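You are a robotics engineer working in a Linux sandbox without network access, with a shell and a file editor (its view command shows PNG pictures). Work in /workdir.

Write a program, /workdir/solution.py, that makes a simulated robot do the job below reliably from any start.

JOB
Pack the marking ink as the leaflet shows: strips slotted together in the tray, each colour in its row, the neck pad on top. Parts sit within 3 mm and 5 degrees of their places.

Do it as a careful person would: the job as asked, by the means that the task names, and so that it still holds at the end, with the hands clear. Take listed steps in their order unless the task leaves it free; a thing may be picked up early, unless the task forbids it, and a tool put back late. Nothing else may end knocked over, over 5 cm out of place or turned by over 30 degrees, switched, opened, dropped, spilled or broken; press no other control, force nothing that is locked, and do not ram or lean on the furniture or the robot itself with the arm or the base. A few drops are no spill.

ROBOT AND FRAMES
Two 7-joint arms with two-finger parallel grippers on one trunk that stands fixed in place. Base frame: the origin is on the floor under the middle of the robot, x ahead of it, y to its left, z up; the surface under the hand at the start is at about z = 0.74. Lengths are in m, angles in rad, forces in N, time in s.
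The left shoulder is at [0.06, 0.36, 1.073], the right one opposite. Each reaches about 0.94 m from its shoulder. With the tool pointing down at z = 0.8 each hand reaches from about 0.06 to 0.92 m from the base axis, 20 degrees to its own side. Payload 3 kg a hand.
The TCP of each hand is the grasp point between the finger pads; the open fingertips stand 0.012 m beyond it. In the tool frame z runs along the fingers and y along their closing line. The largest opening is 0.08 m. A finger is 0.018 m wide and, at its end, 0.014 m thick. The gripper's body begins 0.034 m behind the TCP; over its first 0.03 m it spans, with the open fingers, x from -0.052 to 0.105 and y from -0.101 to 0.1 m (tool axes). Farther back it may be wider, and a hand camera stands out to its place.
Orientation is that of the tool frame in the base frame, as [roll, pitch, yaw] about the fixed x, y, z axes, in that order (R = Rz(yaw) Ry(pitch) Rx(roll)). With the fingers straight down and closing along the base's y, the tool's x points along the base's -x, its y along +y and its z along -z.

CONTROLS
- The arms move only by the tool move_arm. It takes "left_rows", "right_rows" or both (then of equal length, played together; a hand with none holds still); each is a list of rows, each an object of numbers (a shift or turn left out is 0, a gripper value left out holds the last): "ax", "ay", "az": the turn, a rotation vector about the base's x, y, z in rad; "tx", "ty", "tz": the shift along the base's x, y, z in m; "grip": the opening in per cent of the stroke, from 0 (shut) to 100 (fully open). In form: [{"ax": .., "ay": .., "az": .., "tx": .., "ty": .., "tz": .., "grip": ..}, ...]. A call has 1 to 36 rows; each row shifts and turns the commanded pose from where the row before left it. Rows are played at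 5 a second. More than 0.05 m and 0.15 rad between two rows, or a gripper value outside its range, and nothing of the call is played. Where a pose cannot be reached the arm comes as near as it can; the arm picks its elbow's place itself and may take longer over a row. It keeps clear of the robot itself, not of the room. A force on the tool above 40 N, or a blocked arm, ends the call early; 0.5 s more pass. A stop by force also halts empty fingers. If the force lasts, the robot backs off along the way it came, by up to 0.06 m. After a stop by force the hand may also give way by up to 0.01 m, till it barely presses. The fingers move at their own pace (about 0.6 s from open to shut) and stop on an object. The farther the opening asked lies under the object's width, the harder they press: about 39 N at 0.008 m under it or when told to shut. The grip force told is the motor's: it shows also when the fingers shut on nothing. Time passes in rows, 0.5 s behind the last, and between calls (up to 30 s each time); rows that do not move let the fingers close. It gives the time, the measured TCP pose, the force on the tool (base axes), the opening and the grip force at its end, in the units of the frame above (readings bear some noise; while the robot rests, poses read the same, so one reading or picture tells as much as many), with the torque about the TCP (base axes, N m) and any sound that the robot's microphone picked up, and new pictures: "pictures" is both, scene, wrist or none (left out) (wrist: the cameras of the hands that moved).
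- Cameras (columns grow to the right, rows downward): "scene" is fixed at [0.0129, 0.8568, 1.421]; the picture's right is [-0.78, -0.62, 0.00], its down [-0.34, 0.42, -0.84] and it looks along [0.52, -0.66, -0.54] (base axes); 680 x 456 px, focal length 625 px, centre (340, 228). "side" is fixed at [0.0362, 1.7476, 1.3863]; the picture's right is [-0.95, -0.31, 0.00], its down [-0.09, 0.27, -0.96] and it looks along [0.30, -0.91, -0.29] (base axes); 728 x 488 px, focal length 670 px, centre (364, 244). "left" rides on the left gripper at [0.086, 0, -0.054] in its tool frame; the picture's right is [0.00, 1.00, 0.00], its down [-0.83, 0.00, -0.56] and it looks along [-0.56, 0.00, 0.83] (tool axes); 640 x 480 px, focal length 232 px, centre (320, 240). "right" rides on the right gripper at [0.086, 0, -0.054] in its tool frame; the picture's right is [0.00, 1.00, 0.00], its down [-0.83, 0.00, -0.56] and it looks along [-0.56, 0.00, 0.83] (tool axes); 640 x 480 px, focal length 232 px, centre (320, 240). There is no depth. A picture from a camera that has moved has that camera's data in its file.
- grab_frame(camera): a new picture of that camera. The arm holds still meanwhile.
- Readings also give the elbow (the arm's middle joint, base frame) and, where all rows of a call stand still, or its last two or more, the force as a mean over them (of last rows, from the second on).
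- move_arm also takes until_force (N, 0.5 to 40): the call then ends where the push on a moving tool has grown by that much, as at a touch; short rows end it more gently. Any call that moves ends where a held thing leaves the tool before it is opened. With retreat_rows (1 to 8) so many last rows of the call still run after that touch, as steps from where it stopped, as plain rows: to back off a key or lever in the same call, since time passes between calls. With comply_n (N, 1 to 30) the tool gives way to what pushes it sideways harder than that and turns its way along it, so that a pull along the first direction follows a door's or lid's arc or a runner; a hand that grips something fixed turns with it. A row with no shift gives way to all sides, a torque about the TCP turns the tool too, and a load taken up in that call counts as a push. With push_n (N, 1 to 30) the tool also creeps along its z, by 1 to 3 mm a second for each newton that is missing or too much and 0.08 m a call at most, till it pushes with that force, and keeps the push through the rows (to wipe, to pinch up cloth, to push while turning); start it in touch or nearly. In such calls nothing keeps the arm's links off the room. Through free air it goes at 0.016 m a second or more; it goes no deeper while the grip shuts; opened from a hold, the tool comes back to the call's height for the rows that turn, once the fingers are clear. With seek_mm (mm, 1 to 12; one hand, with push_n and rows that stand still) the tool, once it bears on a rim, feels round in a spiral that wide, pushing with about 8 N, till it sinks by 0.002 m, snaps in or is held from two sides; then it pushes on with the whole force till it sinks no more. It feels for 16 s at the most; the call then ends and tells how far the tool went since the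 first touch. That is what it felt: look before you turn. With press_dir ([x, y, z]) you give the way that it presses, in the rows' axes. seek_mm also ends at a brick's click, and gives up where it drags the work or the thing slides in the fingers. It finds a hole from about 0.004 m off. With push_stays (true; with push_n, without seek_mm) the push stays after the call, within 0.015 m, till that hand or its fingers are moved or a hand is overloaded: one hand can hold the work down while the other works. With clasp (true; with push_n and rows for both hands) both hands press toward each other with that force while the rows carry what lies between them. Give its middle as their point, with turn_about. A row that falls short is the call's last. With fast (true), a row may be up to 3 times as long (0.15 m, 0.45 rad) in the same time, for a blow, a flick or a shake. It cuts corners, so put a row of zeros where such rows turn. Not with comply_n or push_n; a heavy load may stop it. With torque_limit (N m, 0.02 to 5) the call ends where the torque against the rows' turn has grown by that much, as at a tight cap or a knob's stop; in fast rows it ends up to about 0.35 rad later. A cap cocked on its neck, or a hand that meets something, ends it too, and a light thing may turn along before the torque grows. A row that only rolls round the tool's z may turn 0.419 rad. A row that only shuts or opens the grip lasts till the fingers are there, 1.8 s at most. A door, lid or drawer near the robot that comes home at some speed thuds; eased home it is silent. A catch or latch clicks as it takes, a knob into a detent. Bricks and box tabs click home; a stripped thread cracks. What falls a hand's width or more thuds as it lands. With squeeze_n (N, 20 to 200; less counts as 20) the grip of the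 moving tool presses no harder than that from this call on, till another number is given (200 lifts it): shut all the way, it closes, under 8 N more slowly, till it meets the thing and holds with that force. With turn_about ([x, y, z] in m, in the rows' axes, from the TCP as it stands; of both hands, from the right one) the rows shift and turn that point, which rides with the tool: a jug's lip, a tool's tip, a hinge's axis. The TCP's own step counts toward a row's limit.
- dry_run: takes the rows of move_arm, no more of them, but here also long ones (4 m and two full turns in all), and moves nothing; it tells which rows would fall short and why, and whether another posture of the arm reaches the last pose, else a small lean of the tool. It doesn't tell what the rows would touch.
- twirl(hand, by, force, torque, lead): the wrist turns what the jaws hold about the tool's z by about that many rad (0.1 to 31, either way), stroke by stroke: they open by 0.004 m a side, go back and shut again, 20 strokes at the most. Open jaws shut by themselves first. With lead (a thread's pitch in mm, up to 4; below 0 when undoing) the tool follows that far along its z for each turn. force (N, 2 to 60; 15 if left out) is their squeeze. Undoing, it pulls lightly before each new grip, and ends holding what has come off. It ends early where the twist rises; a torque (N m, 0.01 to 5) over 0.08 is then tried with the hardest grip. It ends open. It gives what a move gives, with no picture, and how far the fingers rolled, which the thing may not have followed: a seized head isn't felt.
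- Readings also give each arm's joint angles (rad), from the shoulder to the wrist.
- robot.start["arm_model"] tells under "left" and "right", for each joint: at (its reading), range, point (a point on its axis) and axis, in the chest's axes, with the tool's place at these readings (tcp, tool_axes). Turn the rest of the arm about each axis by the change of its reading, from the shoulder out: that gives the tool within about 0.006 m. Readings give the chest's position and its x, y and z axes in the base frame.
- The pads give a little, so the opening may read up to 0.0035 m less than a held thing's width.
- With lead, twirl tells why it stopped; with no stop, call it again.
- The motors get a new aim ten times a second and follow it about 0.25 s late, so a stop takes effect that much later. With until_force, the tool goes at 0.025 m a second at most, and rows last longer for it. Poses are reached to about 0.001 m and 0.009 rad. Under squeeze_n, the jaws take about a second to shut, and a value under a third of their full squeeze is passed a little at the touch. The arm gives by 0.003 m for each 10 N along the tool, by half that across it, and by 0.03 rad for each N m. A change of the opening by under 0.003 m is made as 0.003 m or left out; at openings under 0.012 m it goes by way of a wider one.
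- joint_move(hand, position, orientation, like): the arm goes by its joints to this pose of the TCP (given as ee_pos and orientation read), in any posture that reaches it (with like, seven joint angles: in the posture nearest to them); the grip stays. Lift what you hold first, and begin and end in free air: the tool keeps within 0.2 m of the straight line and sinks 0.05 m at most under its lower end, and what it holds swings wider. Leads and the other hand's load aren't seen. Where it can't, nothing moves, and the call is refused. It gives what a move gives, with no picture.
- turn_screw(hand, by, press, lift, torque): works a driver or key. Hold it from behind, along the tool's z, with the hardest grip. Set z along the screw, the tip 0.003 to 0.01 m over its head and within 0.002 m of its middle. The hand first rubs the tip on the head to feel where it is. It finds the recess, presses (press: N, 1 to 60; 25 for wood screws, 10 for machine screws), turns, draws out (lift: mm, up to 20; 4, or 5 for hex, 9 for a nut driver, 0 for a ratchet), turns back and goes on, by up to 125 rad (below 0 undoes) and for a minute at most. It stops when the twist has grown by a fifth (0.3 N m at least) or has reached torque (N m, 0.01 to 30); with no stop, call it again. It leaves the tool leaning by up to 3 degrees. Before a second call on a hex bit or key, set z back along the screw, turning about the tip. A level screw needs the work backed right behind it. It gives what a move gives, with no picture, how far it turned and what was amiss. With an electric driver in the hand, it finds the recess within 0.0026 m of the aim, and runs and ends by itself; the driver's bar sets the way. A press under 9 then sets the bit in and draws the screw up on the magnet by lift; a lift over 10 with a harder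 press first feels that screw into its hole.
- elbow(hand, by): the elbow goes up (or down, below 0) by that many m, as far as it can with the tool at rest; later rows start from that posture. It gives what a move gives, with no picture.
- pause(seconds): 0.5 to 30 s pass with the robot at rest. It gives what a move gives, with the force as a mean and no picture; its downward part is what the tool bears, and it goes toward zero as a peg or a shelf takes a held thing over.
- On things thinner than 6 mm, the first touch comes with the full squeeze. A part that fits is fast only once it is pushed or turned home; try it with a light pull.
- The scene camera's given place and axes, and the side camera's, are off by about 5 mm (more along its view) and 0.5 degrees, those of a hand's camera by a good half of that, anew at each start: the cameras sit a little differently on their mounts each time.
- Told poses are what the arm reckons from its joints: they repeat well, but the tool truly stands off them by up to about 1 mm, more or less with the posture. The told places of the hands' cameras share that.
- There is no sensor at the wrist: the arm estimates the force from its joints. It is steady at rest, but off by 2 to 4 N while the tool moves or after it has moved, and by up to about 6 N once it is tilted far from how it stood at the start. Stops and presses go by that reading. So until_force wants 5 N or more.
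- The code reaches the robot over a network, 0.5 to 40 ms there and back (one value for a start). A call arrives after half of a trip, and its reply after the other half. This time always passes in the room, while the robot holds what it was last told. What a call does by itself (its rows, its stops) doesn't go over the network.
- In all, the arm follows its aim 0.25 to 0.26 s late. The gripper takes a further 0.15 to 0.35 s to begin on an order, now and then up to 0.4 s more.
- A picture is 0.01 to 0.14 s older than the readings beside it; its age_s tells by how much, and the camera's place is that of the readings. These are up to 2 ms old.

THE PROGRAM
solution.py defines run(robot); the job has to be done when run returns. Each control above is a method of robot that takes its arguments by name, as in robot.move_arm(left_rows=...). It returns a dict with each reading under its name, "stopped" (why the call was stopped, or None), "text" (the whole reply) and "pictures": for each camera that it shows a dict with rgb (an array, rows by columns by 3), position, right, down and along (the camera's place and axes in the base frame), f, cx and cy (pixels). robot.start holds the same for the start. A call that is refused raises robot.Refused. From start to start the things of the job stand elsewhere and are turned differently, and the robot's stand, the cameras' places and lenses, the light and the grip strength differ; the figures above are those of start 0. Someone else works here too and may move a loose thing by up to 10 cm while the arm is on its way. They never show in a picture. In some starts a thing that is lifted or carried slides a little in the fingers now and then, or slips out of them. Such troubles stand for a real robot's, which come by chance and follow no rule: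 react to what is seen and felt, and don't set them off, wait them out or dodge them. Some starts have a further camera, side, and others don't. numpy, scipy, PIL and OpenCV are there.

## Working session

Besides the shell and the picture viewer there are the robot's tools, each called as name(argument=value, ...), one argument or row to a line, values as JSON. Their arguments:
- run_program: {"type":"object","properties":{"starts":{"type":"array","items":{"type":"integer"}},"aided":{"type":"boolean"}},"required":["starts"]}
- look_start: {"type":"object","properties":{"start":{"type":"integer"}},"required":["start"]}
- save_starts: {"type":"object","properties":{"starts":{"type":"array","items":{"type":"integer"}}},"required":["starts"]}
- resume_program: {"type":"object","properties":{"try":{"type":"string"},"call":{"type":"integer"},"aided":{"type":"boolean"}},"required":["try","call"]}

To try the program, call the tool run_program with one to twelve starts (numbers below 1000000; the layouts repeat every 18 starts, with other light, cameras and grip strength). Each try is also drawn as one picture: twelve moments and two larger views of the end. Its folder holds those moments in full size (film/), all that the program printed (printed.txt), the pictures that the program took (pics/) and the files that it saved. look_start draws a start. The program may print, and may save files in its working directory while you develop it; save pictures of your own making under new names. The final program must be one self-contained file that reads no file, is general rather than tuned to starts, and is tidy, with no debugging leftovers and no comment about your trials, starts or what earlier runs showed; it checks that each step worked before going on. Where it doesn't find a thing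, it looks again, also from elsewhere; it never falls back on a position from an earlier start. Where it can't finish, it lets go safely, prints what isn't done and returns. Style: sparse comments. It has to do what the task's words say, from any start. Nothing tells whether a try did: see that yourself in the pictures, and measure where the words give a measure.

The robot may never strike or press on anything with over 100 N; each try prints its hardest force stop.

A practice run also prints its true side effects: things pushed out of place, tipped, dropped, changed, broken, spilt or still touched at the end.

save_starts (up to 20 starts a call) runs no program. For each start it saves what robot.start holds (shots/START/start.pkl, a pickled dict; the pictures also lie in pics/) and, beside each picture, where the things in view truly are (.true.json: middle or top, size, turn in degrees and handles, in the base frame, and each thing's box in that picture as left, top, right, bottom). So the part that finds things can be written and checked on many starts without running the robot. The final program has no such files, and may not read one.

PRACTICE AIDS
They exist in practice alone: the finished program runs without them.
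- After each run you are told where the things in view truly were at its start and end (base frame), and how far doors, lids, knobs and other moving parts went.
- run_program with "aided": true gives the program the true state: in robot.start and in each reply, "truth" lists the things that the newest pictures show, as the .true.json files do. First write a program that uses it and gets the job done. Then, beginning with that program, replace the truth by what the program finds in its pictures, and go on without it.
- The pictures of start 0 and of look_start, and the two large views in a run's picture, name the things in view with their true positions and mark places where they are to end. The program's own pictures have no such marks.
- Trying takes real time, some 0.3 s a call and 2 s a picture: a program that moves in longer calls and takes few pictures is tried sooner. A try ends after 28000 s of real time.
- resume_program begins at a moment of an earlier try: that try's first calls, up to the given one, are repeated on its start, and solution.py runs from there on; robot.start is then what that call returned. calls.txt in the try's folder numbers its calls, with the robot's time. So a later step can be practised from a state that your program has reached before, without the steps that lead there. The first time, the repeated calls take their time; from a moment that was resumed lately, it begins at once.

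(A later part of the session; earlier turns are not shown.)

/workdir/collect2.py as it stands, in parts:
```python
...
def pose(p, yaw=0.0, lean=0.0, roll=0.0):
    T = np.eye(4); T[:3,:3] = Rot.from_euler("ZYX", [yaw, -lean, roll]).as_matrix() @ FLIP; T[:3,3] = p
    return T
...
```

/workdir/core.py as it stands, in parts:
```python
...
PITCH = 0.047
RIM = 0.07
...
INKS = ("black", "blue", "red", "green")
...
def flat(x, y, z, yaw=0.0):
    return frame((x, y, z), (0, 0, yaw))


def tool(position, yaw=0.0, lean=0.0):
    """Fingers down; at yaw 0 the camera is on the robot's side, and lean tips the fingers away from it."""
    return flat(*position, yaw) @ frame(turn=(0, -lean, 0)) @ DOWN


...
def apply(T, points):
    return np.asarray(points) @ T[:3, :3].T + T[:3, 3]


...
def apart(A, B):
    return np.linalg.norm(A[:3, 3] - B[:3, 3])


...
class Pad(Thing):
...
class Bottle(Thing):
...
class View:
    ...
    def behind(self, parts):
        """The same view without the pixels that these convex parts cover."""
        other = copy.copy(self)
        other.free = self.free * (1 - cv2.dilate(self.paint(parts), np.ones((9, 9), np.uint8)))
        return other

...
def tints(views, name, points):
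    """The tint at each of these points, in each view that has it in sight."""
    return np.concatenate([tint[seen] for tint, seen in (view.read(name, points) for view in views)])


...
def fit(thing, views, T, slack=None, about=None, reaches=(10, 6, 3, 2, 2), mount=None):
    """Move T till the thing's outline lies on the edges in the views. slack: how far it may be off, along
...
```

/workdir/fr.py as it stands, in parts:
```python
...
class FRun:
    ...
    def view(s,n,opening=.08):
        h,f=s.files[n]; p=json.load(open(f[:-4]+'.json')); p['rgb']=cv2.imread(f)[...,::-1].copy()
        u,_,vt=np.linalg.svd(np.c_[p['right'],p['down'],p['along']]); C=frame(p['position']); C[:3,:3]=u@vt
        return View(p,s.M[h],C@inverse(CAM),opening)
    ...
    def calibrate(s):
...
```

View /workdir/v/a.png

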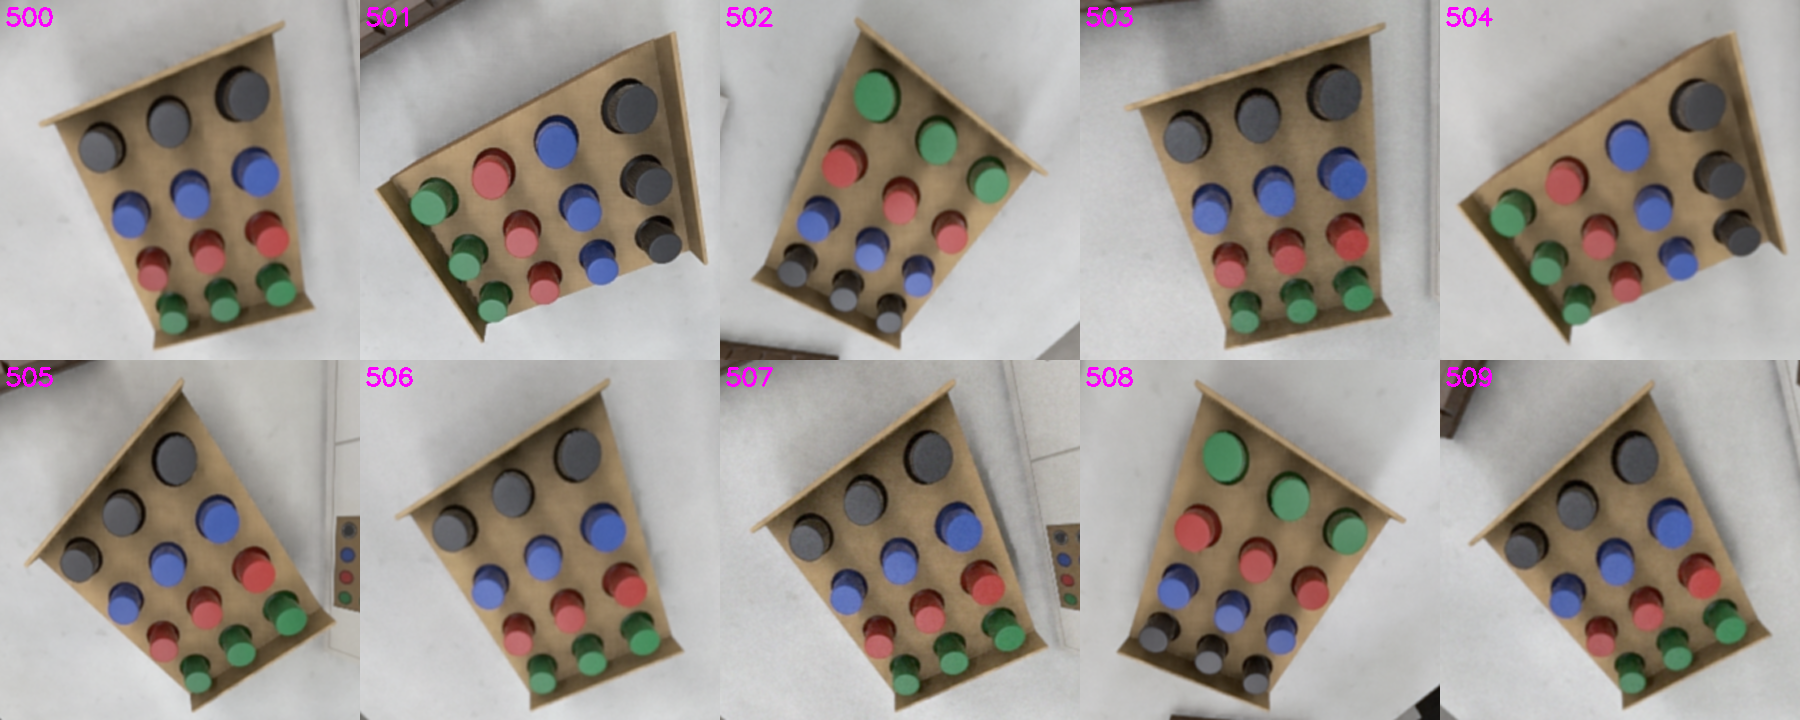

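```bash
cd /workdir && cat > chk2.py <<'E'
"""Range of the worst bottle's offset that the rounded truth allows; the strips narrow the tray's pose."""
import numpy as np,sys
rng=np.random.default_rng(0)
for line in open(sys.argv[1]):
    v=np.array(line.split(),float); n=int(v[0]); N=4000
    c=v[1:3]+rng.uniform(-.5,.5,(N,1,2)); a=np.radians(v[3]+rng.uniform(-.5,.5,(N,1))); P=v[4:].reshape(-1,2)+rng.uniform(-.5,.5,(N,15,2))-c
    Q=np.stack([P[...,0]*np.cos(a)+P[...,1]*np.sin(a),P[...,1]*np.cos(a)-P[...,0]*np.sin(a)],-1); Q*=-np.sign(Q[0,5,0]); q=Q.mean(0)
    G=np.r_[[(0,23.5*np.sign(y)) for y in q[:2,1]],[(47*round(x/47),0) for x in q[2:5,0]],np.c_[np.repeat([-70.5,-23.5,23.5,70.5],3)[:10],47*np.round(q[5:,1]/47)]]
    e=np.linalg.norm(Q-G,axis=2); w=np.exp(-(e[:,:5]**2).sum(1)/2/.6**2); w/=w.sum(); m=e[:,5:].max(1); k=e[:,5:].mean(0).argmax()
    mu=w@m; print(n,'worst %.1f +-%.1f'%(mu,np.sqrt(w@(m-mu)**2)),'P(>3)=%.2f'%(w@(m>3)),G[5+k],(w@(Q-G)[:,5+k]).round(1))
E
python chk2.py d052.txt
cat > t118.py <<'E'
from fr import *
import sys
for dd in sorted(glob.glob(sys.argv[1])):
    dd=dd.split('/')[-1]; R=FRun(dd); tray=R.calibrate(); groups=[[]]
    for n in list(R.files)[::-1][:34]:
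        v=R.view(n)
        if v.tool[2,3]<.92: groups.append([])
        else: groups[-1].append(v)
    last=groups[0]; pad=Pad(); pad.T=tray.T@flat(0,0,RIM)
    for _ in range(2):
        tray.T=fit(tray,[v.behind([pad.body]) for v in last],tray.T).T; pad.T=tray.T@flat(0,0,RIM)
    cap=lambda x:apply(tray.T,[(x,0,.095)])
    if tints(last,'green',cap(-.0705)).mean()>.5: tray.T=tray.T@flat(0,0,0,np.pi)
    out=[]
    for k,ink in enumerate(INKS):
        for y in (-PITCH,0,PITCH):
            T=tray.T@flat(PITCH*(k-1.5),y,.004); b=Bottle(ink,T); b.judged=lambda p,e:p[:,2]>.082
            m=fit(b,last,T,(.003,.003,0,0,0,0),reaches=(5,3,2,2)); out.append(1000*apart(m.T,T) if m.hits>15 else np.nan)
    print(dd[-3:],np.round(out,1))
E
python t118.py 'runs/052_*'
```

```text
500 worst 1.7 +-0.3 P(>3)=0.00 [23.5  0. ] [-1.3  0.2]
501 worst 1.6 +-0.3 P(>3)=0.00 [-70.5  47. ] [0.1 1.2]
502 worst 2.1 +-0.3 P(>3)=0.00 [ 70.5 -47. ] [-1.4  1.4]
503 worst 1.5 +-0.3 P(>3)=0.00 [-23.5 -47. ] [1.  0.4]
504 worst 2.6 +-0.3 P(>3)=0.12 [-23.5  -0. ] [ 2.  -1.6]
505 worst 2.2 +-0.3 P(>3)=0.01 [23.5 47. ] [-0.5 -2. ]
506 worst 2.0 +-0.4 P(>3)=0.00 [23.5 47. ] [0.7 1.9]
507 worst 1.5 +-0.2 P(>3)=0.00 [-23.5  47. ] [0.8 0.8]
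508 worst 3.1 +-0.5 P(>3)=0.55 [-70.5  47. ] [1.8 2.5]
509 worst 1.8 +-0.3 P(>3)=0.00 [70.5 47. ] [0.6 1.4]
500 [1.1 0.9 2.1 1.2 0.6 0.7 0.5 0.9 1.  1.4 1.1 0.3]
501 [0.7 0.4 1.1 1.7 0.4 0.7 1.2 1.2 1.  0.3 1.1 0.4]
502 [1.4 0.9 0.8 1.1 0.6 1.  0.7 1.4 0.9 1.6 0.3 0.4]
503 [0.4 0.5 0.1 1.2 0.3 0.5 0.5 0.3 1.3 0.7 1.  0.5]
504 [1.5 0.9 1.8 0.8 3.1 0.5 1.4 0.6 1.3 0.5 0.3 0.6]
505 [0.3 1.3 0.5 1.  1.5 1.5 0.2 1.4 1.7 0.9 0.8 1.5]
506 [1.  1.5 0.7 0.3 1.3 0.6 0.4 0.3 1.3 0.6 0.3 1.4]
507 [0.6 1.6 0.3 0.3 0.8 0.9 1.  0.5 0.3 0.5 0.5 0.8]
508 [0.6 1.2 1.7 1.3 0.7 1.4 0.4 0.4 0.9 0.4 0.9 1. ]
509 [0.2 0.6 1.1 0.3 0.8 0.7 1.1 1.2 0.3 1.3 1.2 1.6]
```

```bash
cd /workdir && ls && cat fr.py && cat t118.py && cat pv.py && ls runs | tail -15
```

```text
build.py
calL0.npy
chk.py
chk2.py
collect1.py
collect2.py
core.py
core_old.py
d052.txt
e1.py
e10.py
e11.py
e12.py
e2.py
e3.py
e4.py
e5.py
e6.py
e7.py
e8.py
e9.py
ed.py
eps.py
final_a.py
final_b.py
fr.py
j261.pkl
j262.pkl
j268.pkl
j280.pkl
j282.pkl
job.pkl
joints.npy
joints.pkl
lay.py
lay_runs.pkl
layouts.pkl
ld.py
mk_unw.py
mkres.py
mont.py
o1.txt
o2.txt
off.py
offl.py
p1.py
p2.py
pics
plot.py
probe.py
pv.py
replay.py
replay2.py
rp.py
runs
shots
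sol038.py
sol039.py
sol040.py
sol041.py
sol043.py
sol044.py
sol045.py
sol046.py
sol047.py
sol048.py
sol049.py
sol050.py
sol051.py
solution.py
src
src_v1
src_v2
src_v3
src_v4
src_v5
src_v6
src_v7
src_v8
src_v9
start0
strays.pkl
summ.sh
t1.py
t10.py
t100.py
t101.py
t102.py
t103.py
t104.py
t105.py
t106.py
t107.py
t11.py
t110.py
t111.py
t112.py
t113.py
t114.py
t115.py
t116.py
t117.py
t118.py
t12.py
t2.py
t20.py
t21.py
t22.py
t23.py
t24.py
t25.py
t26.py
t27.py
t28.py
t29.py
t3.py
t30.py
t31.py
t32.py
t33.py
t34.py
t35.py
t36.py
t37.py
t38.pkl
t38.py
t39.py
t4.py
t40.py
t41.py
t42.py
t43.py
t44.py
t45.py
t5.py
t50.py
t51.py
t52.py
t53.py
t54.py
t55.py
t56.py
t57.py
t58.py
t6.py
t60.py
t61.py
t62.py
t63.py
t64.py
t7.py
t70.py
t71.py
t72.pkl
t72.py
t73.py
t74.py
t75.py
t76.py
t77.py
t78.py
t8.py
t80.py
t81.py
t82.py
t83.py
t84.py
t85.py
t86.py
t87.pkl
t87.py
t88.py
t89.py
t9.py
t90.py
t95.py
t96.py
t97.py
t98.py
t99.py
v
"""views from a run of the final build"""
import glob,json,cv2,numpy as np
from core import *
from rp import img
CAM=frame((.086,0,-.054)); CAM[:3,:3]=np.array([(0,1,0),(-.829,0,-.559),(-.559,0,.829)]).T
class FRun:
    def __init__(s,d):
        s.d=d; s.M={'left':Mount(),'right':Mount()}
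        s.files={}
        for f in sorted(glob.glob(f'runs/{d}/pics/*.png')):
            n,h=f.split('/')[-1][:-4].split('_')
            if h in s.M and int(n)>0: s.files[int(n)]=(h,f)
    def view(s,n,opening=.08):
        h,f=s.files[n]; p=json.load(open(f[:-4]+'.json')); p['rgb']=cv2.imread(f)[...,::-1].copy()
        u,_,vt=np.linalg.svd(np.c_[p['right'],p['down'],p['along']]); C=frame(p['position']); C[:3,:3]=u@vt
        return View(p,s.M[h],C@inverse(CAM),opening)
    def pics(s,a,b): return [n for n in s.files if a<=n<=b]
    def calibrate(s):
        ns=list(s.files); tray=Tray(); far=[s.view(n) for n in ns[:4]]
        tray.T=search(tray,far,Bench().area,1)[0]; i=4
        for _ in range(2):
            h=s.files[ns[i]][0]; vs=[]
            while s.files[ns[i]][0]==h and len(vs)<5 and (v:=s.view(ns[i])).tool[2,3]>.92: vs.append(v); i+=1
            m=fit(tray,vs,tray.T,reaches=(16,12,8,5,3,2,2,2),mount=s.M[h])
            tray.T=fit(tray,vs+[v for v in far if v.mount is s.M[h]],m.T,reaches=(4,3,2,2),mount=s.M[h]).T
        return tray
def d(m): return f's{m.share:.2f} c{m.clash:.2f} h{m.hits} g{int(m.good)} {m.T[:3,3].round(4)} {np.degrees(heading(m.T)):.1f}'
from fr import *
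import sys
for dd in sorted(glob.glob(sys.argv[1])):
    dd=dd.split('/')[-1]; R=FRun(dd); tray=R.calibrate(); groups=[[]]
    for n in list(R.files)[::-1][:34]:
        v=R.view(n)
        if v.tool[2,3]<.92: groups.append([])
        else: groups[-1].append(v)
    last=groups[0]; pad=Pad(); pad.T=tray.T@flat(0,0,RIM)
    for _ in range(2):
        tray.T=fit(tray,[v.behind([pad.body]) for v in last],tray.T).T; pad.T=tray.T@flat(0,0,RIM)
    cap=lambda x:apply(tray.T,[(x,0,.095)])
    if tints(last,'green',cap(-.0705)).mean()>.5: tray.T=tray.T@flat(0,0,0,np.pi)
    out=[]
    for k,ink in enumerate(INKS):
        for y in (-PITCH,0,PITCH):
            T=tray.T@flat(PITCH*(k-1.5),y,.004); b=Bottle(ink,T); b.judged=lambda p,e:p[:,2]>.082
            m=fit(b,last,T,(.003,.003,0,0,0,0),reaches=(5,3,2,2)); out.append(1000*apart(m.T,T) if m.hits>15 else np.nan)
    print(dd[-3:],np.round(out,1))
import sys,glob,cv2,numpy as np,json
d=sys.argv[1]; a,b=int(sys.argv[2]),int(sys.argv[3]); sc=float(sys.argv[4]) if len(sys.argv)>4 else .5
fs=[f for f in sorted(glob.glob(f'runs/{d}/pics/*.png')) if a<=int(f.split('/')[-1][:3])<=b]
ims=[]
for f in fs:
    im=cv2.resize(cv2.imread(f),None,fx=sc,fy=sc,interpolation=cv2.INTER_AREA); cv2.putText(im,f.split('/')[-1][:-4],(3,im.shape[0]-5),0,.5,(0,255,255),1); ims.append(im)
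n=int(1280/ims[0].shape[1])
while len(ims)%n and len(ims)>n: ims.append(ims[0]*0)
cv2.imwrite('v/a.png',np.vstack([np.hstack(ims[i:i+n]) for i in range(0,len(ims),n)]))
050_start436
050_start438
050_start439
050_start440
051_start440
052_start500
052_start501
052_start502
052_start503
052_start504
052_start505
052_start506
052_start507
052_start508
052_start509
```

```bash
cd /workdir && cat src/f_job.py
```

```text
# ---------------------------------------------------------------- the job

CARRY = TABLE + .12
LOOKOUTS = (
    {"left": (((.50, .40, 1.06), 0, -.3), ((.64, .14, 1.06), 0, -.2)),
     "right": (((.47, -.28, 1.06), 0, -.3), ((.68, -.16, 1.06), 0, -.2))},
    {"left": (((.66, .46, 1.06), -1.2, -.2), ((.42, .12, 1.06), -1.2, -.3)),
     "right": (((.42, -.10, 1.06), 1.2, -.3), ((.70, -.40, 1.06), 1.0, -.1))},
)
MEETING = (.46, 0, 1.02)
NUDGES = .002 * np.array([(0, 0, 0), (0, 1, 0), (0, -1, 0), (1, 0, 0), (-1, 0, 0)])
PLAY = .0023
ELBOW_ROOM = .13
SETBACKS = 20
Plan = collections.namedtuple("Plan", "hand thing grasp pick index put")


def carried(T, thing, grasp):
    """The tool pose over T at which the thing, held by this grasp, clears all others."""
    return moved(T, dz=max(CARRY - apply(T @ inverse(grasp.T), thing.hull)[:, 2].min(), .03))


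def best_poses(hand, thing, T, grasp, opening, points):
    """Tool poses that hold the thing at T by this grasp, each with its cost, cheapest first."""
    found, rise = [], carried(T @ grasp.T, thing, grasp)[2, 3] - (T @ grasp.T)[2, 3]
    points = points[np.linalg.norm(points - T[:3, 3], axis=1) < .42]
    for variant in thing.variants(T):
        pose = variant @ grasp.T
        cost = max(hand.strain(pose), hand.strain(moved(pose, dz=rise)))
        if cost < np.inf and (gap := clearance(pose, opening, points)) > .0015:
            found.append((cost + 1.5 * ramp(gap, .012, .0015), pose))
    return sorted(found, key=lambda option: option[0])


class Job:
    def __init__(self, robot):
        self.hands = [Hand(robot, name) for name in ("left", "right")]
        self.bench = Bench()
        self.active, self.rounds = self.hands[0], 0

    def other(self, hand):
        return self.hands[hand is self.hands[0]]

    # ---- moving about

    def route(self, hand, start, goal, thing=None, grasp=None):
        """Goals that lead from start to goal within reach and clear of all things, or None."""
        points = np.vstack([self.bench.obstacles(thing), self.other(hand).bulk])
        tree = cKDTree(points) if thing else None

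        def margin(T):
            load = tree.query(apply(T @ inverse(grasp.T), thing.bulk))[0].min() - .01 if thing else 1
            return min(load, hand.stretch(T) - .17, .714 - hand.stretch(T), clearance(T, .04, points) - .006)

        def passable(path):
            """Only the way out of a tight place may be narrow."""
            ahead, behind = itertools.tee(map(margin, path))
            return all(after > min(before + .002, 0) for before, after in zip(behind, itertools.islice(ahead, 1, None)))

        middle = (hand.coordinates(start) + hand.coordinates(goal)) / 2
        inward = -np.array([np.cos(hand.bearing(middle)), np.sin(hand.bearing(middle))])
        detours = [[]] + [[moved(posed(middle), *inward * pull, rise)] for pull, rise in (
            (.07, 0), (0, .05), (.15, .03), (-.1, 0), (.08, .09), (.25, .08), (.1, .15))]
        for via in detours:
            goals = via + [goal]
            if passable([T for A, B in zip([start] + via, goals) for T in hand.between(A, B, .025, .15)][:-1]):
                return goals
        return None

    def can_go(self, hand, goal, *further):
        way = self.route(hand, hand.aim, goal, hand.load, hand.grasp)
        return bool(way) and hand.reaches(way + list(further))

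    def move(self, hand, goal, **options):
        self.active, way = hand, self.route(hand, hand.aim, goal, hand.load, hand.grasp)
        if not way:
            raise Trouble("there is no clear way")
        # A loaded arm that has run into its joints' ends can't be unwound.
        if hand.load and not hand.reaches(way):
            hand.missed.append(goal)
            raise Trouble("the arm would fall short")
        return hand.go(*way, **options)

    def park(self, hand):
        if apart(hand.aim, hand.rest) > .01:
            self.move(hand, hand.rest, exact=False)
            hand.settle()

    def make_way(self, hand):
        self.park(self.other(hand))
        self.active = hand

    def travel(self, hand, goal, **options):
        self.make_way(hand)
        return self.move(hand, goal, **options)

    # ---- looking

    def look_from(self, hand, T):
        return hand.unmasked(self.travel(hand, T, opening=None if hand.load else .08, look=True, exact=False))

    def look_round(self):
        self.rounds += 1
        return [self.look_from(hand, tool(*spot)) for hand in sorted(self.hands, key=lambda h: h is not self.active)
                for spot in LOOKOUTS[(self.rounds - 1) % 2][hand.name]]

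    def nearest(self, xy):
        return min(self.hands, key=lambda hand: np.linalg.norm(hand.shoulder[:2] - xy))

    def look_closely(self, xy, hand):
        """Views of one spot with the wrist turned this way and that."""
        bearing, points, views = hand.bearing(xy), self.bench.obstacles(), []
        inward = -np.array([np.cos(bearing), np.sin(bearing)])
        self.make_way(hand)
        for turn, height, lean in ((1.4, .26, 0), (.7, .2, 0), (0, .21, -.25), (-.7, .2, 0), (-1.6, .26, 0)):
            z, yaw = TABLE + height + .04 * bool(hand.load), bearing + hand.side * turn
            poses = (tool((*(xy + inward * pull), z), yaw, lean) for pull in np.r_[.02:.5:.01, 0:-.2:-.01])
            T = next((T for T in poses if .25 < hand.stretch(T) < .69 and clearance(T, .08, points) > .029), None)
            if T is not None and self.can_go(hand, T):
                views.append(self.look_from(hand, T))
        return views

    def look_about(self, xy):
        """Views of one spot from above and aslant from all sides."""
        hand, points = self.nearest(xy), self.bench.obstacles()
        views = self.look_closely(xy, hand)
        for x, y, z in lathe([(.18, TABLE + .21)], 6):
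            poses = [tool((xy[0] + x, xy[1] + y, z), np.arctan2(y, x) + turn) for turn in (-1.8, 1.8)]
            T = min(poses, key=hand.strain)
            if hand.strain(T) < 1.2 and clearance(T, .08, points) > .029 and self.can_go(hand, T):
                views.append(self.look_from(hand, T))
        return views

    def survey(self, mishap):
        """Find all things anew, looking closer and from elsewhere for as long as something is amiss."""
        bench, views, visited = self.bench, self.look_round(), []
        former = bench.scattered
        for _ in range(7):
            complete = bench.take_stock(views, [thing for thing in former if thing not in bench.scattered])
            spots = [stray.middle[:2] for stray in bench.strays]
            if not complete:
                spots += [mishap] + [thing.middle[:2] for thing in former if bench.missing(thing.name) and all(
                    apart(thing.T, other.T) > .02 for other in bench.scattered)] + [bench.tray.xy]
            spots = [spot for spot in spots if all(np.linalg.norm(spot - other) > .12 for other in visited)]
            if complete and not spots:
                return
            visited += spots[:1]
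            views += self.look_about(spots[0]) if spots else self.look_round()
        raise Stuck("not all parts can be found")

    def calibrate(self, hand, lookouts):
        """Learn the seat of the hand's camera from near and far views of the tray."""
        tray = self.bench.tray
        views, hand.mount.T, hand.mount.swell = self.look_closely(tray.xy, hand), np.eye(4), 0.0
        match = fit(tray, views, tray.T, reaches=(16, 12, 8, 5, 3, 2, 2, 2), mount=hand.mount)
        if match.share < .7 or match.clash > .05:
            hand.mount.T, hand.mount.swell = np.eye(4), 0.0
            raise Trouble("the views of the tray disagree")
        far = [view for view in lookouts if view.mount is hand.mount]
        tray.T = fit(tray, views + far, match.T, reaches=(4, 3, 2, 2), mount=hand.mount).T
        return views

    def prepare(self):
        self.bench = bench = Bench()
        views = self.look_round()
        for thing in (bench.tray, bench.leaflet):
            thing.T = next(iter(search(thing, views, bench.area, 1)), None)
            if thing.T is None:
                raise Trouble(f"the {thing.name} is not in sight")
        for hand in sorted(self.hands, key=lambda h: h is not self.active):
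            views += self.calibrate(hand, views)
        bench.find_worktop(views)
        if not bench.take_stock(views) and not bench.take_stock(views := self.look_round() + self.look_round()):
            raise Trouble("not all parts can be found")
        bench.lay_out(bench.read_leaflet(views))

    # ---- planning

    def put_poses(self, hand, thing, T, grasp, points):
        if grasp.use != "pack" and (grasp.use != "stand" or self.bench.tray.covers(T[:3, 3])):
            return []
        return best_poses(hand, thing, T, grasp, grasp.narrow, points)[:2]

    def plans(self, things, targets):
        """Ways to take one of the things and set it down at one of the targets (None: only to take it),
        the cheapest first."""
        options = []
        around = [self.bench.obstacles(thing) for thing in things]
        everything = around[0] if len(things) == 1 else self.bench.obstacles()
        for grasp, hand in itertools.product(things[0].grasps, self.hands):
            if len(options) >= 8 and grasp.cost > sorted(cost for cost, _ in options)[7]:
                continue
            starts = [(*start, thing) for thing, points in zip(things, around)
                      for start in best_poses(hand, thing, thing.T, grasp, grasp.wide, points)[:2]]
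            ends = [(0, None, None)] if targets is None else [
                (*end, index) for index, T in enumerate(targets if starts else ())
                for end in self.put_poses(hand, things[0], T, grasp, everything)]
            base = grasp.cost + .2 * (hand is not self.active)
            options += [(base + a + b, Plan(hand, thing, grasp, pick, index, put))
                        for (a, pick, thing), (b, put, index) in itertools.product(starts, ends)]
        return [plan for _, plan in sorted(options, key=lambda option: option[0])]

    def choose(self, things, targets=None, later=()):
        """The first plan that the arm can follow. A grasp that can't put the thing down has to allow passing it on."""
        plans = (plan for plan in self.plans(things, targets) if plan.grasp.use in ("pack", "stand")
                 or self.meetings(plan.hand, plan.thing, plan.grasp, later, .014))
        for plan in itertools.islice(plans, 12):
            hand, thing, grasp, pick, _, put = plan
            self.make_way(hand)
            over = carried(pick, thing, grasp)
            onward = [] if put is None else self.route(hand, over, carried(put, thing, grasp), thing, grasp)
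            if onward is not None and self.can_go(hand, over, pick, over, *onward, *[put][:len(onward)]):
                return plan
        return None

    def can_take(self, thing, points=None):
        points = self.bench.obstacles(thing) if points is None else points
        return any(best_poses(hand, thing, thing.T, grasp, grasp.wide, points)
                   for grasp in thing.grasps for hand in self.hands)

    def rests(self, thing, targets=()):
        """Poses at which the thing can be put down, such that a hand can bring it on to the targets."""
        bench = self.bench
        spots = bench.rack.vacant if isinstance(thing, Strip) else bench.free_spots(thing.room, thing)
        return list(itertools.islice((T for T in spots[:24] if not targets or self.plans([thing.at(T)], targets)), 6))

    def meetings(self, giver, thing, held, targets, gap):
        """Grasps for the other hand, each with a pose in the air at which to pass it the load. They are those
        that serve for a target, or else those that leave room for the giver to take it back by one that does."""
        taker, points = self.other(giver), self.bench.obstacles(thing)
        turns = thing.variants(np.eye(4))[::len(thing.turns) // 8 or 1]

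        def grasps(hand=None):
            return [grasp._replace(T=turn @ grasp.T) for grasp in thing.grasps if grasp.use != "lift" and (
                not hand or any(self.put_poses(hand, thing, T, grasp, points) for T in targets)) for turn in turns]

        options = [grasp for grasp in grasps(taker) if room_for(held, grasp, gap)]
        if not options:
            last = grasps(giver)
            options = [grasp for grasp in grasps() if room_for(held, grasp, gap)
                       and (not last or any(room_for(grasp, other) for other in last))]
        found = []
        for grasp in sorted(options, key=lambda grasp: grasp.cost)[:32]:
            A, B = held.T, grasp.T
            axes = [5 * (backed(A, .2) - backed(B, .2))[:3, 3], (A + B)[:3, 2]]
            facing = Rotation.align_vectors([(0, giver.side, 0), (0, 0, -1)], axes)[0].as_rotvec()
            poses = [frame(MEETING, turn) @ frame(turn=facing) @ frame(-(A + B)[:3, 3] / 2)
                     for turn in grid((0, -.3, .3), (0, -.3), (0, -.5, .5, -1, 1))]
            costs = [grasp.cost + giver.strain(T @ A) + taker.strain(T @ B) + 2 * abs(((T @ A) - (T @ B))[0, 2])
                     for T in poses]
            found.append((min(costs), grasp, poses[np.argmin(costs)]))
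        return [(grasp, T) for cost, grasp, T in sorted(found, key=lambda option: option[0]) if cost < np.inf]

    # ---- handling

    def take(self, plan):
        bench, (hand, thing, grasp, pose) = self.bench, plan[:4]
        seen = bench.rack if thing in bench.rack.strips else thing
        link = inverse(seen.T) @ pose
        view = self.travel(hand, carried(pose, thing, grasp), opening=grasp.wide, look=True)
        # A single view places a fallen or half hidden card less well than the many that found it.
        if not (thing.tint == "card" and thing.astray or thing is bench.pad and thing.on_tray):
            bench.refresh(seen, view, .01)
        elif not fit(thing, [view], thing.T, (.002,) * 3 + (.01,) * 3, reaches=(4, 2)).fair:
            raise Trouble(f"the {thing.name} is not where it was")
        pose = seen.T @ link
        deeper, step = (.008, .002) if grasp.use == "lift" else (0, .04)
        touched = hand.feel(backed(pose, .03)) if thing.astray else hand.go(backed(pose, .03))
        if touched or hand.feel(backed(pose, -deeper), look=True, step=step) > deeper + .002:
            raise Trouble(f"something is in the way at the {thing.name}")
        if not thing.astray:
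            match = fit(seen, [hand.view()], seen.T)
            if match.share < .25 or apart(match.T, seen.T) > .006:
                raise Trouble(f"the {seen.name} has moved")
        hand.seize(thing, grasp, pose)
        bench.held = thing
        bench.remove(thing)

    def pick(self, plan):
        self.take(plan)
        plan.hand.go(carried(plan.hand.aim, plan.thing, plan.hand.grasp))

    def release(self, hand, opening):
        hand.grip(opening)
        hand.load = self.bench.held = None

    def hand_over(self, giver, targets):
        thing, taker = giver.load, self.other(giver)
< truncated lines 289-377 >
...ng is not bench.pad:
            self.press_home(hand, thing, pose, early)
        return hand.go(over, look=True)

    @staticmethod
    def press_home(hand, thing, pose, early):
        """A part that touched too soon has slid in the fingers or is stuck; a press on its top tells which."""
        touch = moved(pose, dz=thing.body[:, 2].max() - apply(pose, grid((-.009, .009), [0], [.012]))[:, 2].min())
        hand.go(moved(touch, dz=early + .015))
        hand.grip(0)
        if hand.feel(moved(touch, dz=-.003), force=12) > .007:
            raise Trouble(f"the {thing.name} is stuck above its place")

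    def bring(self, targets):
        """Pass the load between the hands till one can set it down at a target, the first ones preferred.
        Gives that hand, the target's index and the load's pose there."""
        for _ in range(4):
            hand = next(hand for hand in self.hands if hand.load)
            thing, grasp = hand.load, hand.grasp
            self.make_way(hand)
            for index, T in enumerate(targets):
                for _, pose in self.put_poses(hand, thing, T, grasp, self.bench.obstacles()):
                    if self.can_go(hand, carried(pose, thing, grasp), pose):
                        return hand, index, pose @ inverse(grasp.T)
            self.hand_over(hand, targets)
        raise Trouble(f"the {thing.name} can't be set down")

    def set_down(self, hand, T):
        thing = hand.load
        self.put(hand, T, self.bench.rack if isinstance(thing, Strip) else None)
        self.bench.rest(thing)

    def seated(self, place, thing, view):
        self.bench.refresh(self.bench.tray, view, .015)
        T = self.bench.tray.T @ place.at
        return shows_strip([view], thing, T) if isinstance(thing, Strip) else shows_cap([view], thing, T)

    def centre_pad(self, place):
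        """Measure the pad on the tray and tell whether it stays so, or else slide it to its place.
        Lifted, it could catch under the caps."""
        tray, pad = self.bench.tray, self.bench.pad
        views = self.look_about(tray.xy)
        base = fit(tray, [view.behind([pad.body]) for view in views], tray.T)
        top = fit(pad, views, pad.T, reaches=(8, 5, 3, 2, 2))
        if not (base.good and top.good):
            raise Trouble("the neck pad does not show on the tray")
        tray.T, pad.T = base.T, top.T
        off = apart(pad.T, tray.T @ place.at)
        if off > .002 and place.redone < 2 and (plan := self.choose([pad])):
            hand, place.redone = plan.hand, place.redone + 1
            T = pad.like(tray.T @ place.at, plan.pick @ inverse(plan.grasp.T))
            self.take(plan)
            hand.go(T @ hand.grasp.T)
            self.release(hand, hand.grasp.narrow)
            pad.T = T
            hand.go(carried(hand.aim, pad, hand.grasp))
            return False
        place.report(off)
        place.part = pad
        return True

    def inspect(self):
        """Measure the packed bottles; one that stands off its place counts as loose again. Tells if none does."""
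        bench = self.bench
        views = self.look_closely(bench.tray.xy, self.nearest(bench.tray.xy))
        if not bench.locate(bench.tray, views):
            raise Trouble("the tray is not in sight")
        for place in (place for place in bench.places if isinstance(place.part, Bottle)):
            T = bench.tray.T @ place.at
            match = match_in_cell(views, place.part, T)
            off = apart(match.T, T) if match else 0
            if off > PLAY and place.redone < 2 and self.plans([place.part], [T]):
                bench.scattered.append(place.part.at(match.T))
                place.part, place.redone = None, place.redone + 1
            else:
                place.report(off)
        return not bench.strays

    def next_things(self, name):
        """Things of which one is to be moved now: a fallen one that may be in the way, else the parts that are due."""
        bench = self.bench
        due = [thing for thing in bench.loose if thing.name == name]
        for thing in bench.strays:
            if thing.tint == "card" or thing.middle[2] > TABLE + .025:
                others = [other for other in due if other is not thing]
                on_tray = any(bench.tray.covers(point, -.004) for point in thing.body)
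                if on_tray or not any(map(self.can_take, others)) or self.can_take(thing):
                    return [thing]
        return due

    def step(self, places):
        """Bring one part to one of these places, or a step nearer to that; tells whether it is packed."""
        bench = self.bench
        if bench.pad.on_tray:
            return self.centre_pad(places[0])
        things = self.next_things(places[0].name)
        targets = [bench.tray.T @ place.at for place in places if place.name == things[0].name]
        if plan := self.choose(things, targets):
            self.pick(plan)
            hand, index, T = plan.hand, plan.index, plan.put @ inverse(plan.grasp.T)
        elif plan := self.choose(things, later=targets):
            rests = self.rests(plan.thing, targets)
            self.pick(plan)
            hand, index, T = self.bring(targets + rests)
        else:
            self.make_room(things[0])
            return False
        if index >= len(targets):
            self.set_down(hand, T)
            return False
        view = self.put(hand, T, bench.tray)
        if plan.thing is bench.pad:
            return False
        if not self.seated(places[index], plan.thing, view):
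            raise Trouble(f"the {plan.thing.name} does not sit right")
        places[index].part = plan.thing
        for stray in [thing for thing in bench.strays if thing.tint == "card"][:1]:
            self.survey(stray.middle[:2])
        return True

    # ---- things that no hand can take where they are

    def make_room(self, thing):
        """Move something out of the way, or drag the thing to where it can be taken."""
        bench, around = self.bench, cKDTree(apply(thing.T, thing.hull)[:, :2])
        gaps = {other: around.query(apply(other.T, other.hull)[:, :2])[0].min()
                for other in bench.loose if other is not thing and not isinstance(other, Strip)}
        near = sorted((other for other in gaps if gaps[other] < ELBOW_ROOM), key=gaps.get)
        blockers = [other for k, other in enumerate(near, 1) if self.can_take(thing, bench.obstacles(thing, *near[:k]))]
        if not (any(self.set_aside(other, around) for other in blockers[:1]) or self.drag(thing, 0)
                or any(self.set_aside(other, around) for other in near[:3]) or self.drag(thing, .4)):
            raise Stuck(f"no hand can take the {thing.name}")

    def set_aside(self, thing, around):
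        spots = self.bench.free_spots(thing.room, thing)
        for T in [T for T in spots if around.query(T[:2, 3])[0] > ELBOW_ROOM + thing.room][:20]:
            if plan := self.choose([thing], [T]):
                self.pick(plan)
                self.set_down(plan.hand, plan.put @ inverse(plan.grasp.T))
                return True
        return False

    def shifts(self, thing, points, rubbing):
        """Shifts that bring a fallen thing to where it can be taken; that part of it may rub on other things."""
        up, height, _, drawn, pushed = thing.lying()
        level = Rotation.align_vectors([(0, 0, 1)], [up])[0].as_rotvec()
        T = frame((*thing.middle[:2], TABLE + height), level) @ frame(-thing.middle) @ thing.T
        area = apply(T, thing.bulk)
        props = cKDTree(area[:, :2]).query(points[:, :2])[0] < .012
        others = cKDTree(points[~props & (points[:, 2] < TABLE + .08), :2])
        options = []
        for shift in (length * way for length in np.arange(.04, .28, .03) for way in drawn + pushed):
            swept = area + np.linspace(0, 1, 24)[:, None, None] * shift
            rubbed = np.mean(others.query(swept[..., :2])[0].min(0) < .008)
            if rubbed <= rubbing and self.bench.on_worktop(area + shift).all():
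                options.append((rubbed, shift))
        return (shift for _, shift in sorted(options, key=lambda option: option[0])
                if all(self.can_take(thing.at(moved(T, *part * shift)), points) for part in (.8, 1)))

    @staticmethod
    def strokes(thing, shift):
        """Where the fingertips begin in order to shift the thing, their way, and the hand's method for it."""
        (up, height, spots, _, pushed), along = thing.lying(), unit(shift)
        if any(way @ along > .9 for way in pushed):
            x, y, _ = spots.mean(0) - .043 * along
            pushes = [((x, y, TABLE + z), shift + .011 * along, Hand.push) for z in (.012, .022, .028)]
            # Without room behind it, a bottle is first rolled a little under the fingertips.
            return pushes + [(spot + up * height - .012 * along, .045 * along, Hand.wipe) for spot in spots]
        spots = sorted(spots, key=lambda spot: spot[2] - .3 * spot @ along)
        return [(spot + up * height, shift + (0, 0, TABLE + height - spot[2]), Hand.wipe) for spot in spots]

    def drag(self, thing, rubbing):
        """Move a fallen thing with the shut fingers to where it can be taken."""
        if not thing.astray or thing is self.bench.pad:
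            return False
        points, yaws = self.bench.obstacles(thing), np.radians(np.arange(0, 360, 15))
        for shift in itertools.islice(self.shifts(thing, points, rubbing), 12):
            for (tip, way, method), lean, hand, yaw in itertools.product(
                    self.strokes(thing, shift), (0, -.2, -.4, .4, .6, .8), self.hands, yaws):
                start = backed(tool(tip, yaw, lean), .012 + .009 * abs(lean))
                end = moved(start, *way)
                path = [moved(start, dz=CARRY - tip[2]), start, end, moved(end, dz=CARRY - tip[2] - way[2])]
                if max(map(hand.strain, path)) < 2.2 and all(
                        clearance(pose, 0, points) > .002 for pose in [start] + hand.between(start, end, .015)):
                    self.make_way(hand)
                    if self.route(hand, path[3], hand.rest) and self.can_go(hand, *path):
                        self.move(hand, path[0], opening=0)
                        method(hand, start, way)
                        hand.go(moved(hand.aim, dz=path[3][2, 3] - hand.aim[2, 3]), exact=False)
                        self.survey((thing.middle + shift)[:2])
                        return True
        return False

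    # ---- setbacks

    def withdraw(self):
        """Draw the working hand back and up, with its load if it still has it."""
        bench, hand = self.bench, self.active
        for each in self.hands:
            each.load = each.load if each.holding else None
        bench.held = self.hands[0].load or self.hands[1].load
        if hand.load:
            rise = carried(hand.aim, hand.load, hand.grasp)[2, 3] - hand.aim[2, 3]
        else:
            if hand.reply[hand.name + "_grip_force"] > 5:
                hand.grip(min(hand.opening + .013, .08))
            if clearance(hand.aim, hand.opening, np.vstack([bench.obstacles(), self.other(hand).bulk])) < .02:
                hand.go(backed(hand.aim, .03), exact=False)
            rise = CARRY + .088 - hand.aim[2, 3]
        if rise > .031:
            hand.go(moved(hand.aim, dz=rise), exact=False)

    def put_back(self):
        if self.bench.held:
            hand, _, T = self.bring(self.rests(self.bench.held))
            self.set_down(hand, T)

    def lay_down(self):
        """Lower the load onto free table however it sits in the fingers, and tell where."""
        for hand in (hand for hand in self.hands if hand.load):
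            thing, grasp = hand.load, hand.grasp
            self.make_way(hand)
            for spot in (T[:3, 3] for room in (.13, .1, .07, .04) for T in self.bench.free_spots(room)[:12]):
                T = tool(spot, hand.bearing(spot))
                low = moved(T, dz=max(TABLE - apply(T @ inverse(grasp.T), thing.bulk)[:, 2].min(), .014))
                if self.can_go(hand, over := carried(low, thing, grasp), low):
                    self.move(hand, over)
                    hand.feel(low)
                    self.release(hand, grasp.wide)
                    hand.go(over)
                    return spot[:2]
            raise Stuck(f"there is no room for the {thing.name}")
        return None

    def work(self):
        setbacks = lost = 0
        while True:
            try:
                if lost:
                    spot = self.active.T[:2, 3]
                    self.active.shunned.append(self.active.T)
                    self.withdraw()
                    if lost > 2 and self.bench.held:
                        spot = self.lay_down()
                if not self.bench.stages:
                    self.prepare()
                elif lost:
                    self.survey(spot)
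                    self.put_back()
                lost = 0
                stage = next((stage for stage in self.bench.stages if not all(place.part for place in stage)), None)
                if not stage:
                    return
                closing = stage is self.bench.stages[-1] and not (self.bench.strays or self.bench.pad.on_tray)
                if closing and not self.inspect():
                    continue
                setbacks += 1
                if self.step([place for place in stage if not place.part]):
                    setbacks = 0
                    for hand in self.hands:
                        hand.shunned, hand.missed = [], []
                if setbacks > SETBACKS:
                    raise Trouble(f"the {stage[0].name} can't be brought to its place")
            except Trouble as trouble:
                setbacks, lost = setbacks + (6 if isinstance(trouble, Stuck) else 2), lost + 1
                if setbacks > SETBACKS:
                    raise

    def let_go(self):
        """Lower the load where it is, till it touches."""
        for hand in (hand for hand in self.hands if hand.load):
            above = hand.aim
            hand.feel(moved(above, dz=TABLE - hand.bulk[:, 2].min()))
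            self.release(hand, hand.grasp.wide)
            hand.go(above, exact=False)

    def finish(self):
        """Leave with empty hands, whatever came before."""
        parking = [lambda hand=hand: self.park(hand) for hand in self.hands]
        for action in (self.withdraw, self.put_back, self.lay_down, self.let_go, *parking):
            try:
                action()
            except Trouble as trouble:
                print("While clearing the hands:", trouble)


def run(robot):
    job = Job(robot)
    try:
        job.work()
    except Trouble as trouble:
        left = collections.Counter(PARTS) - collections.Counter(part.name for part in job.bench.packed)
        print(f"Stopped, since {trouble}. Not packed:", ", ".join(f"{count} x {name}" for name, count in left.items()))
    job.finish()
```

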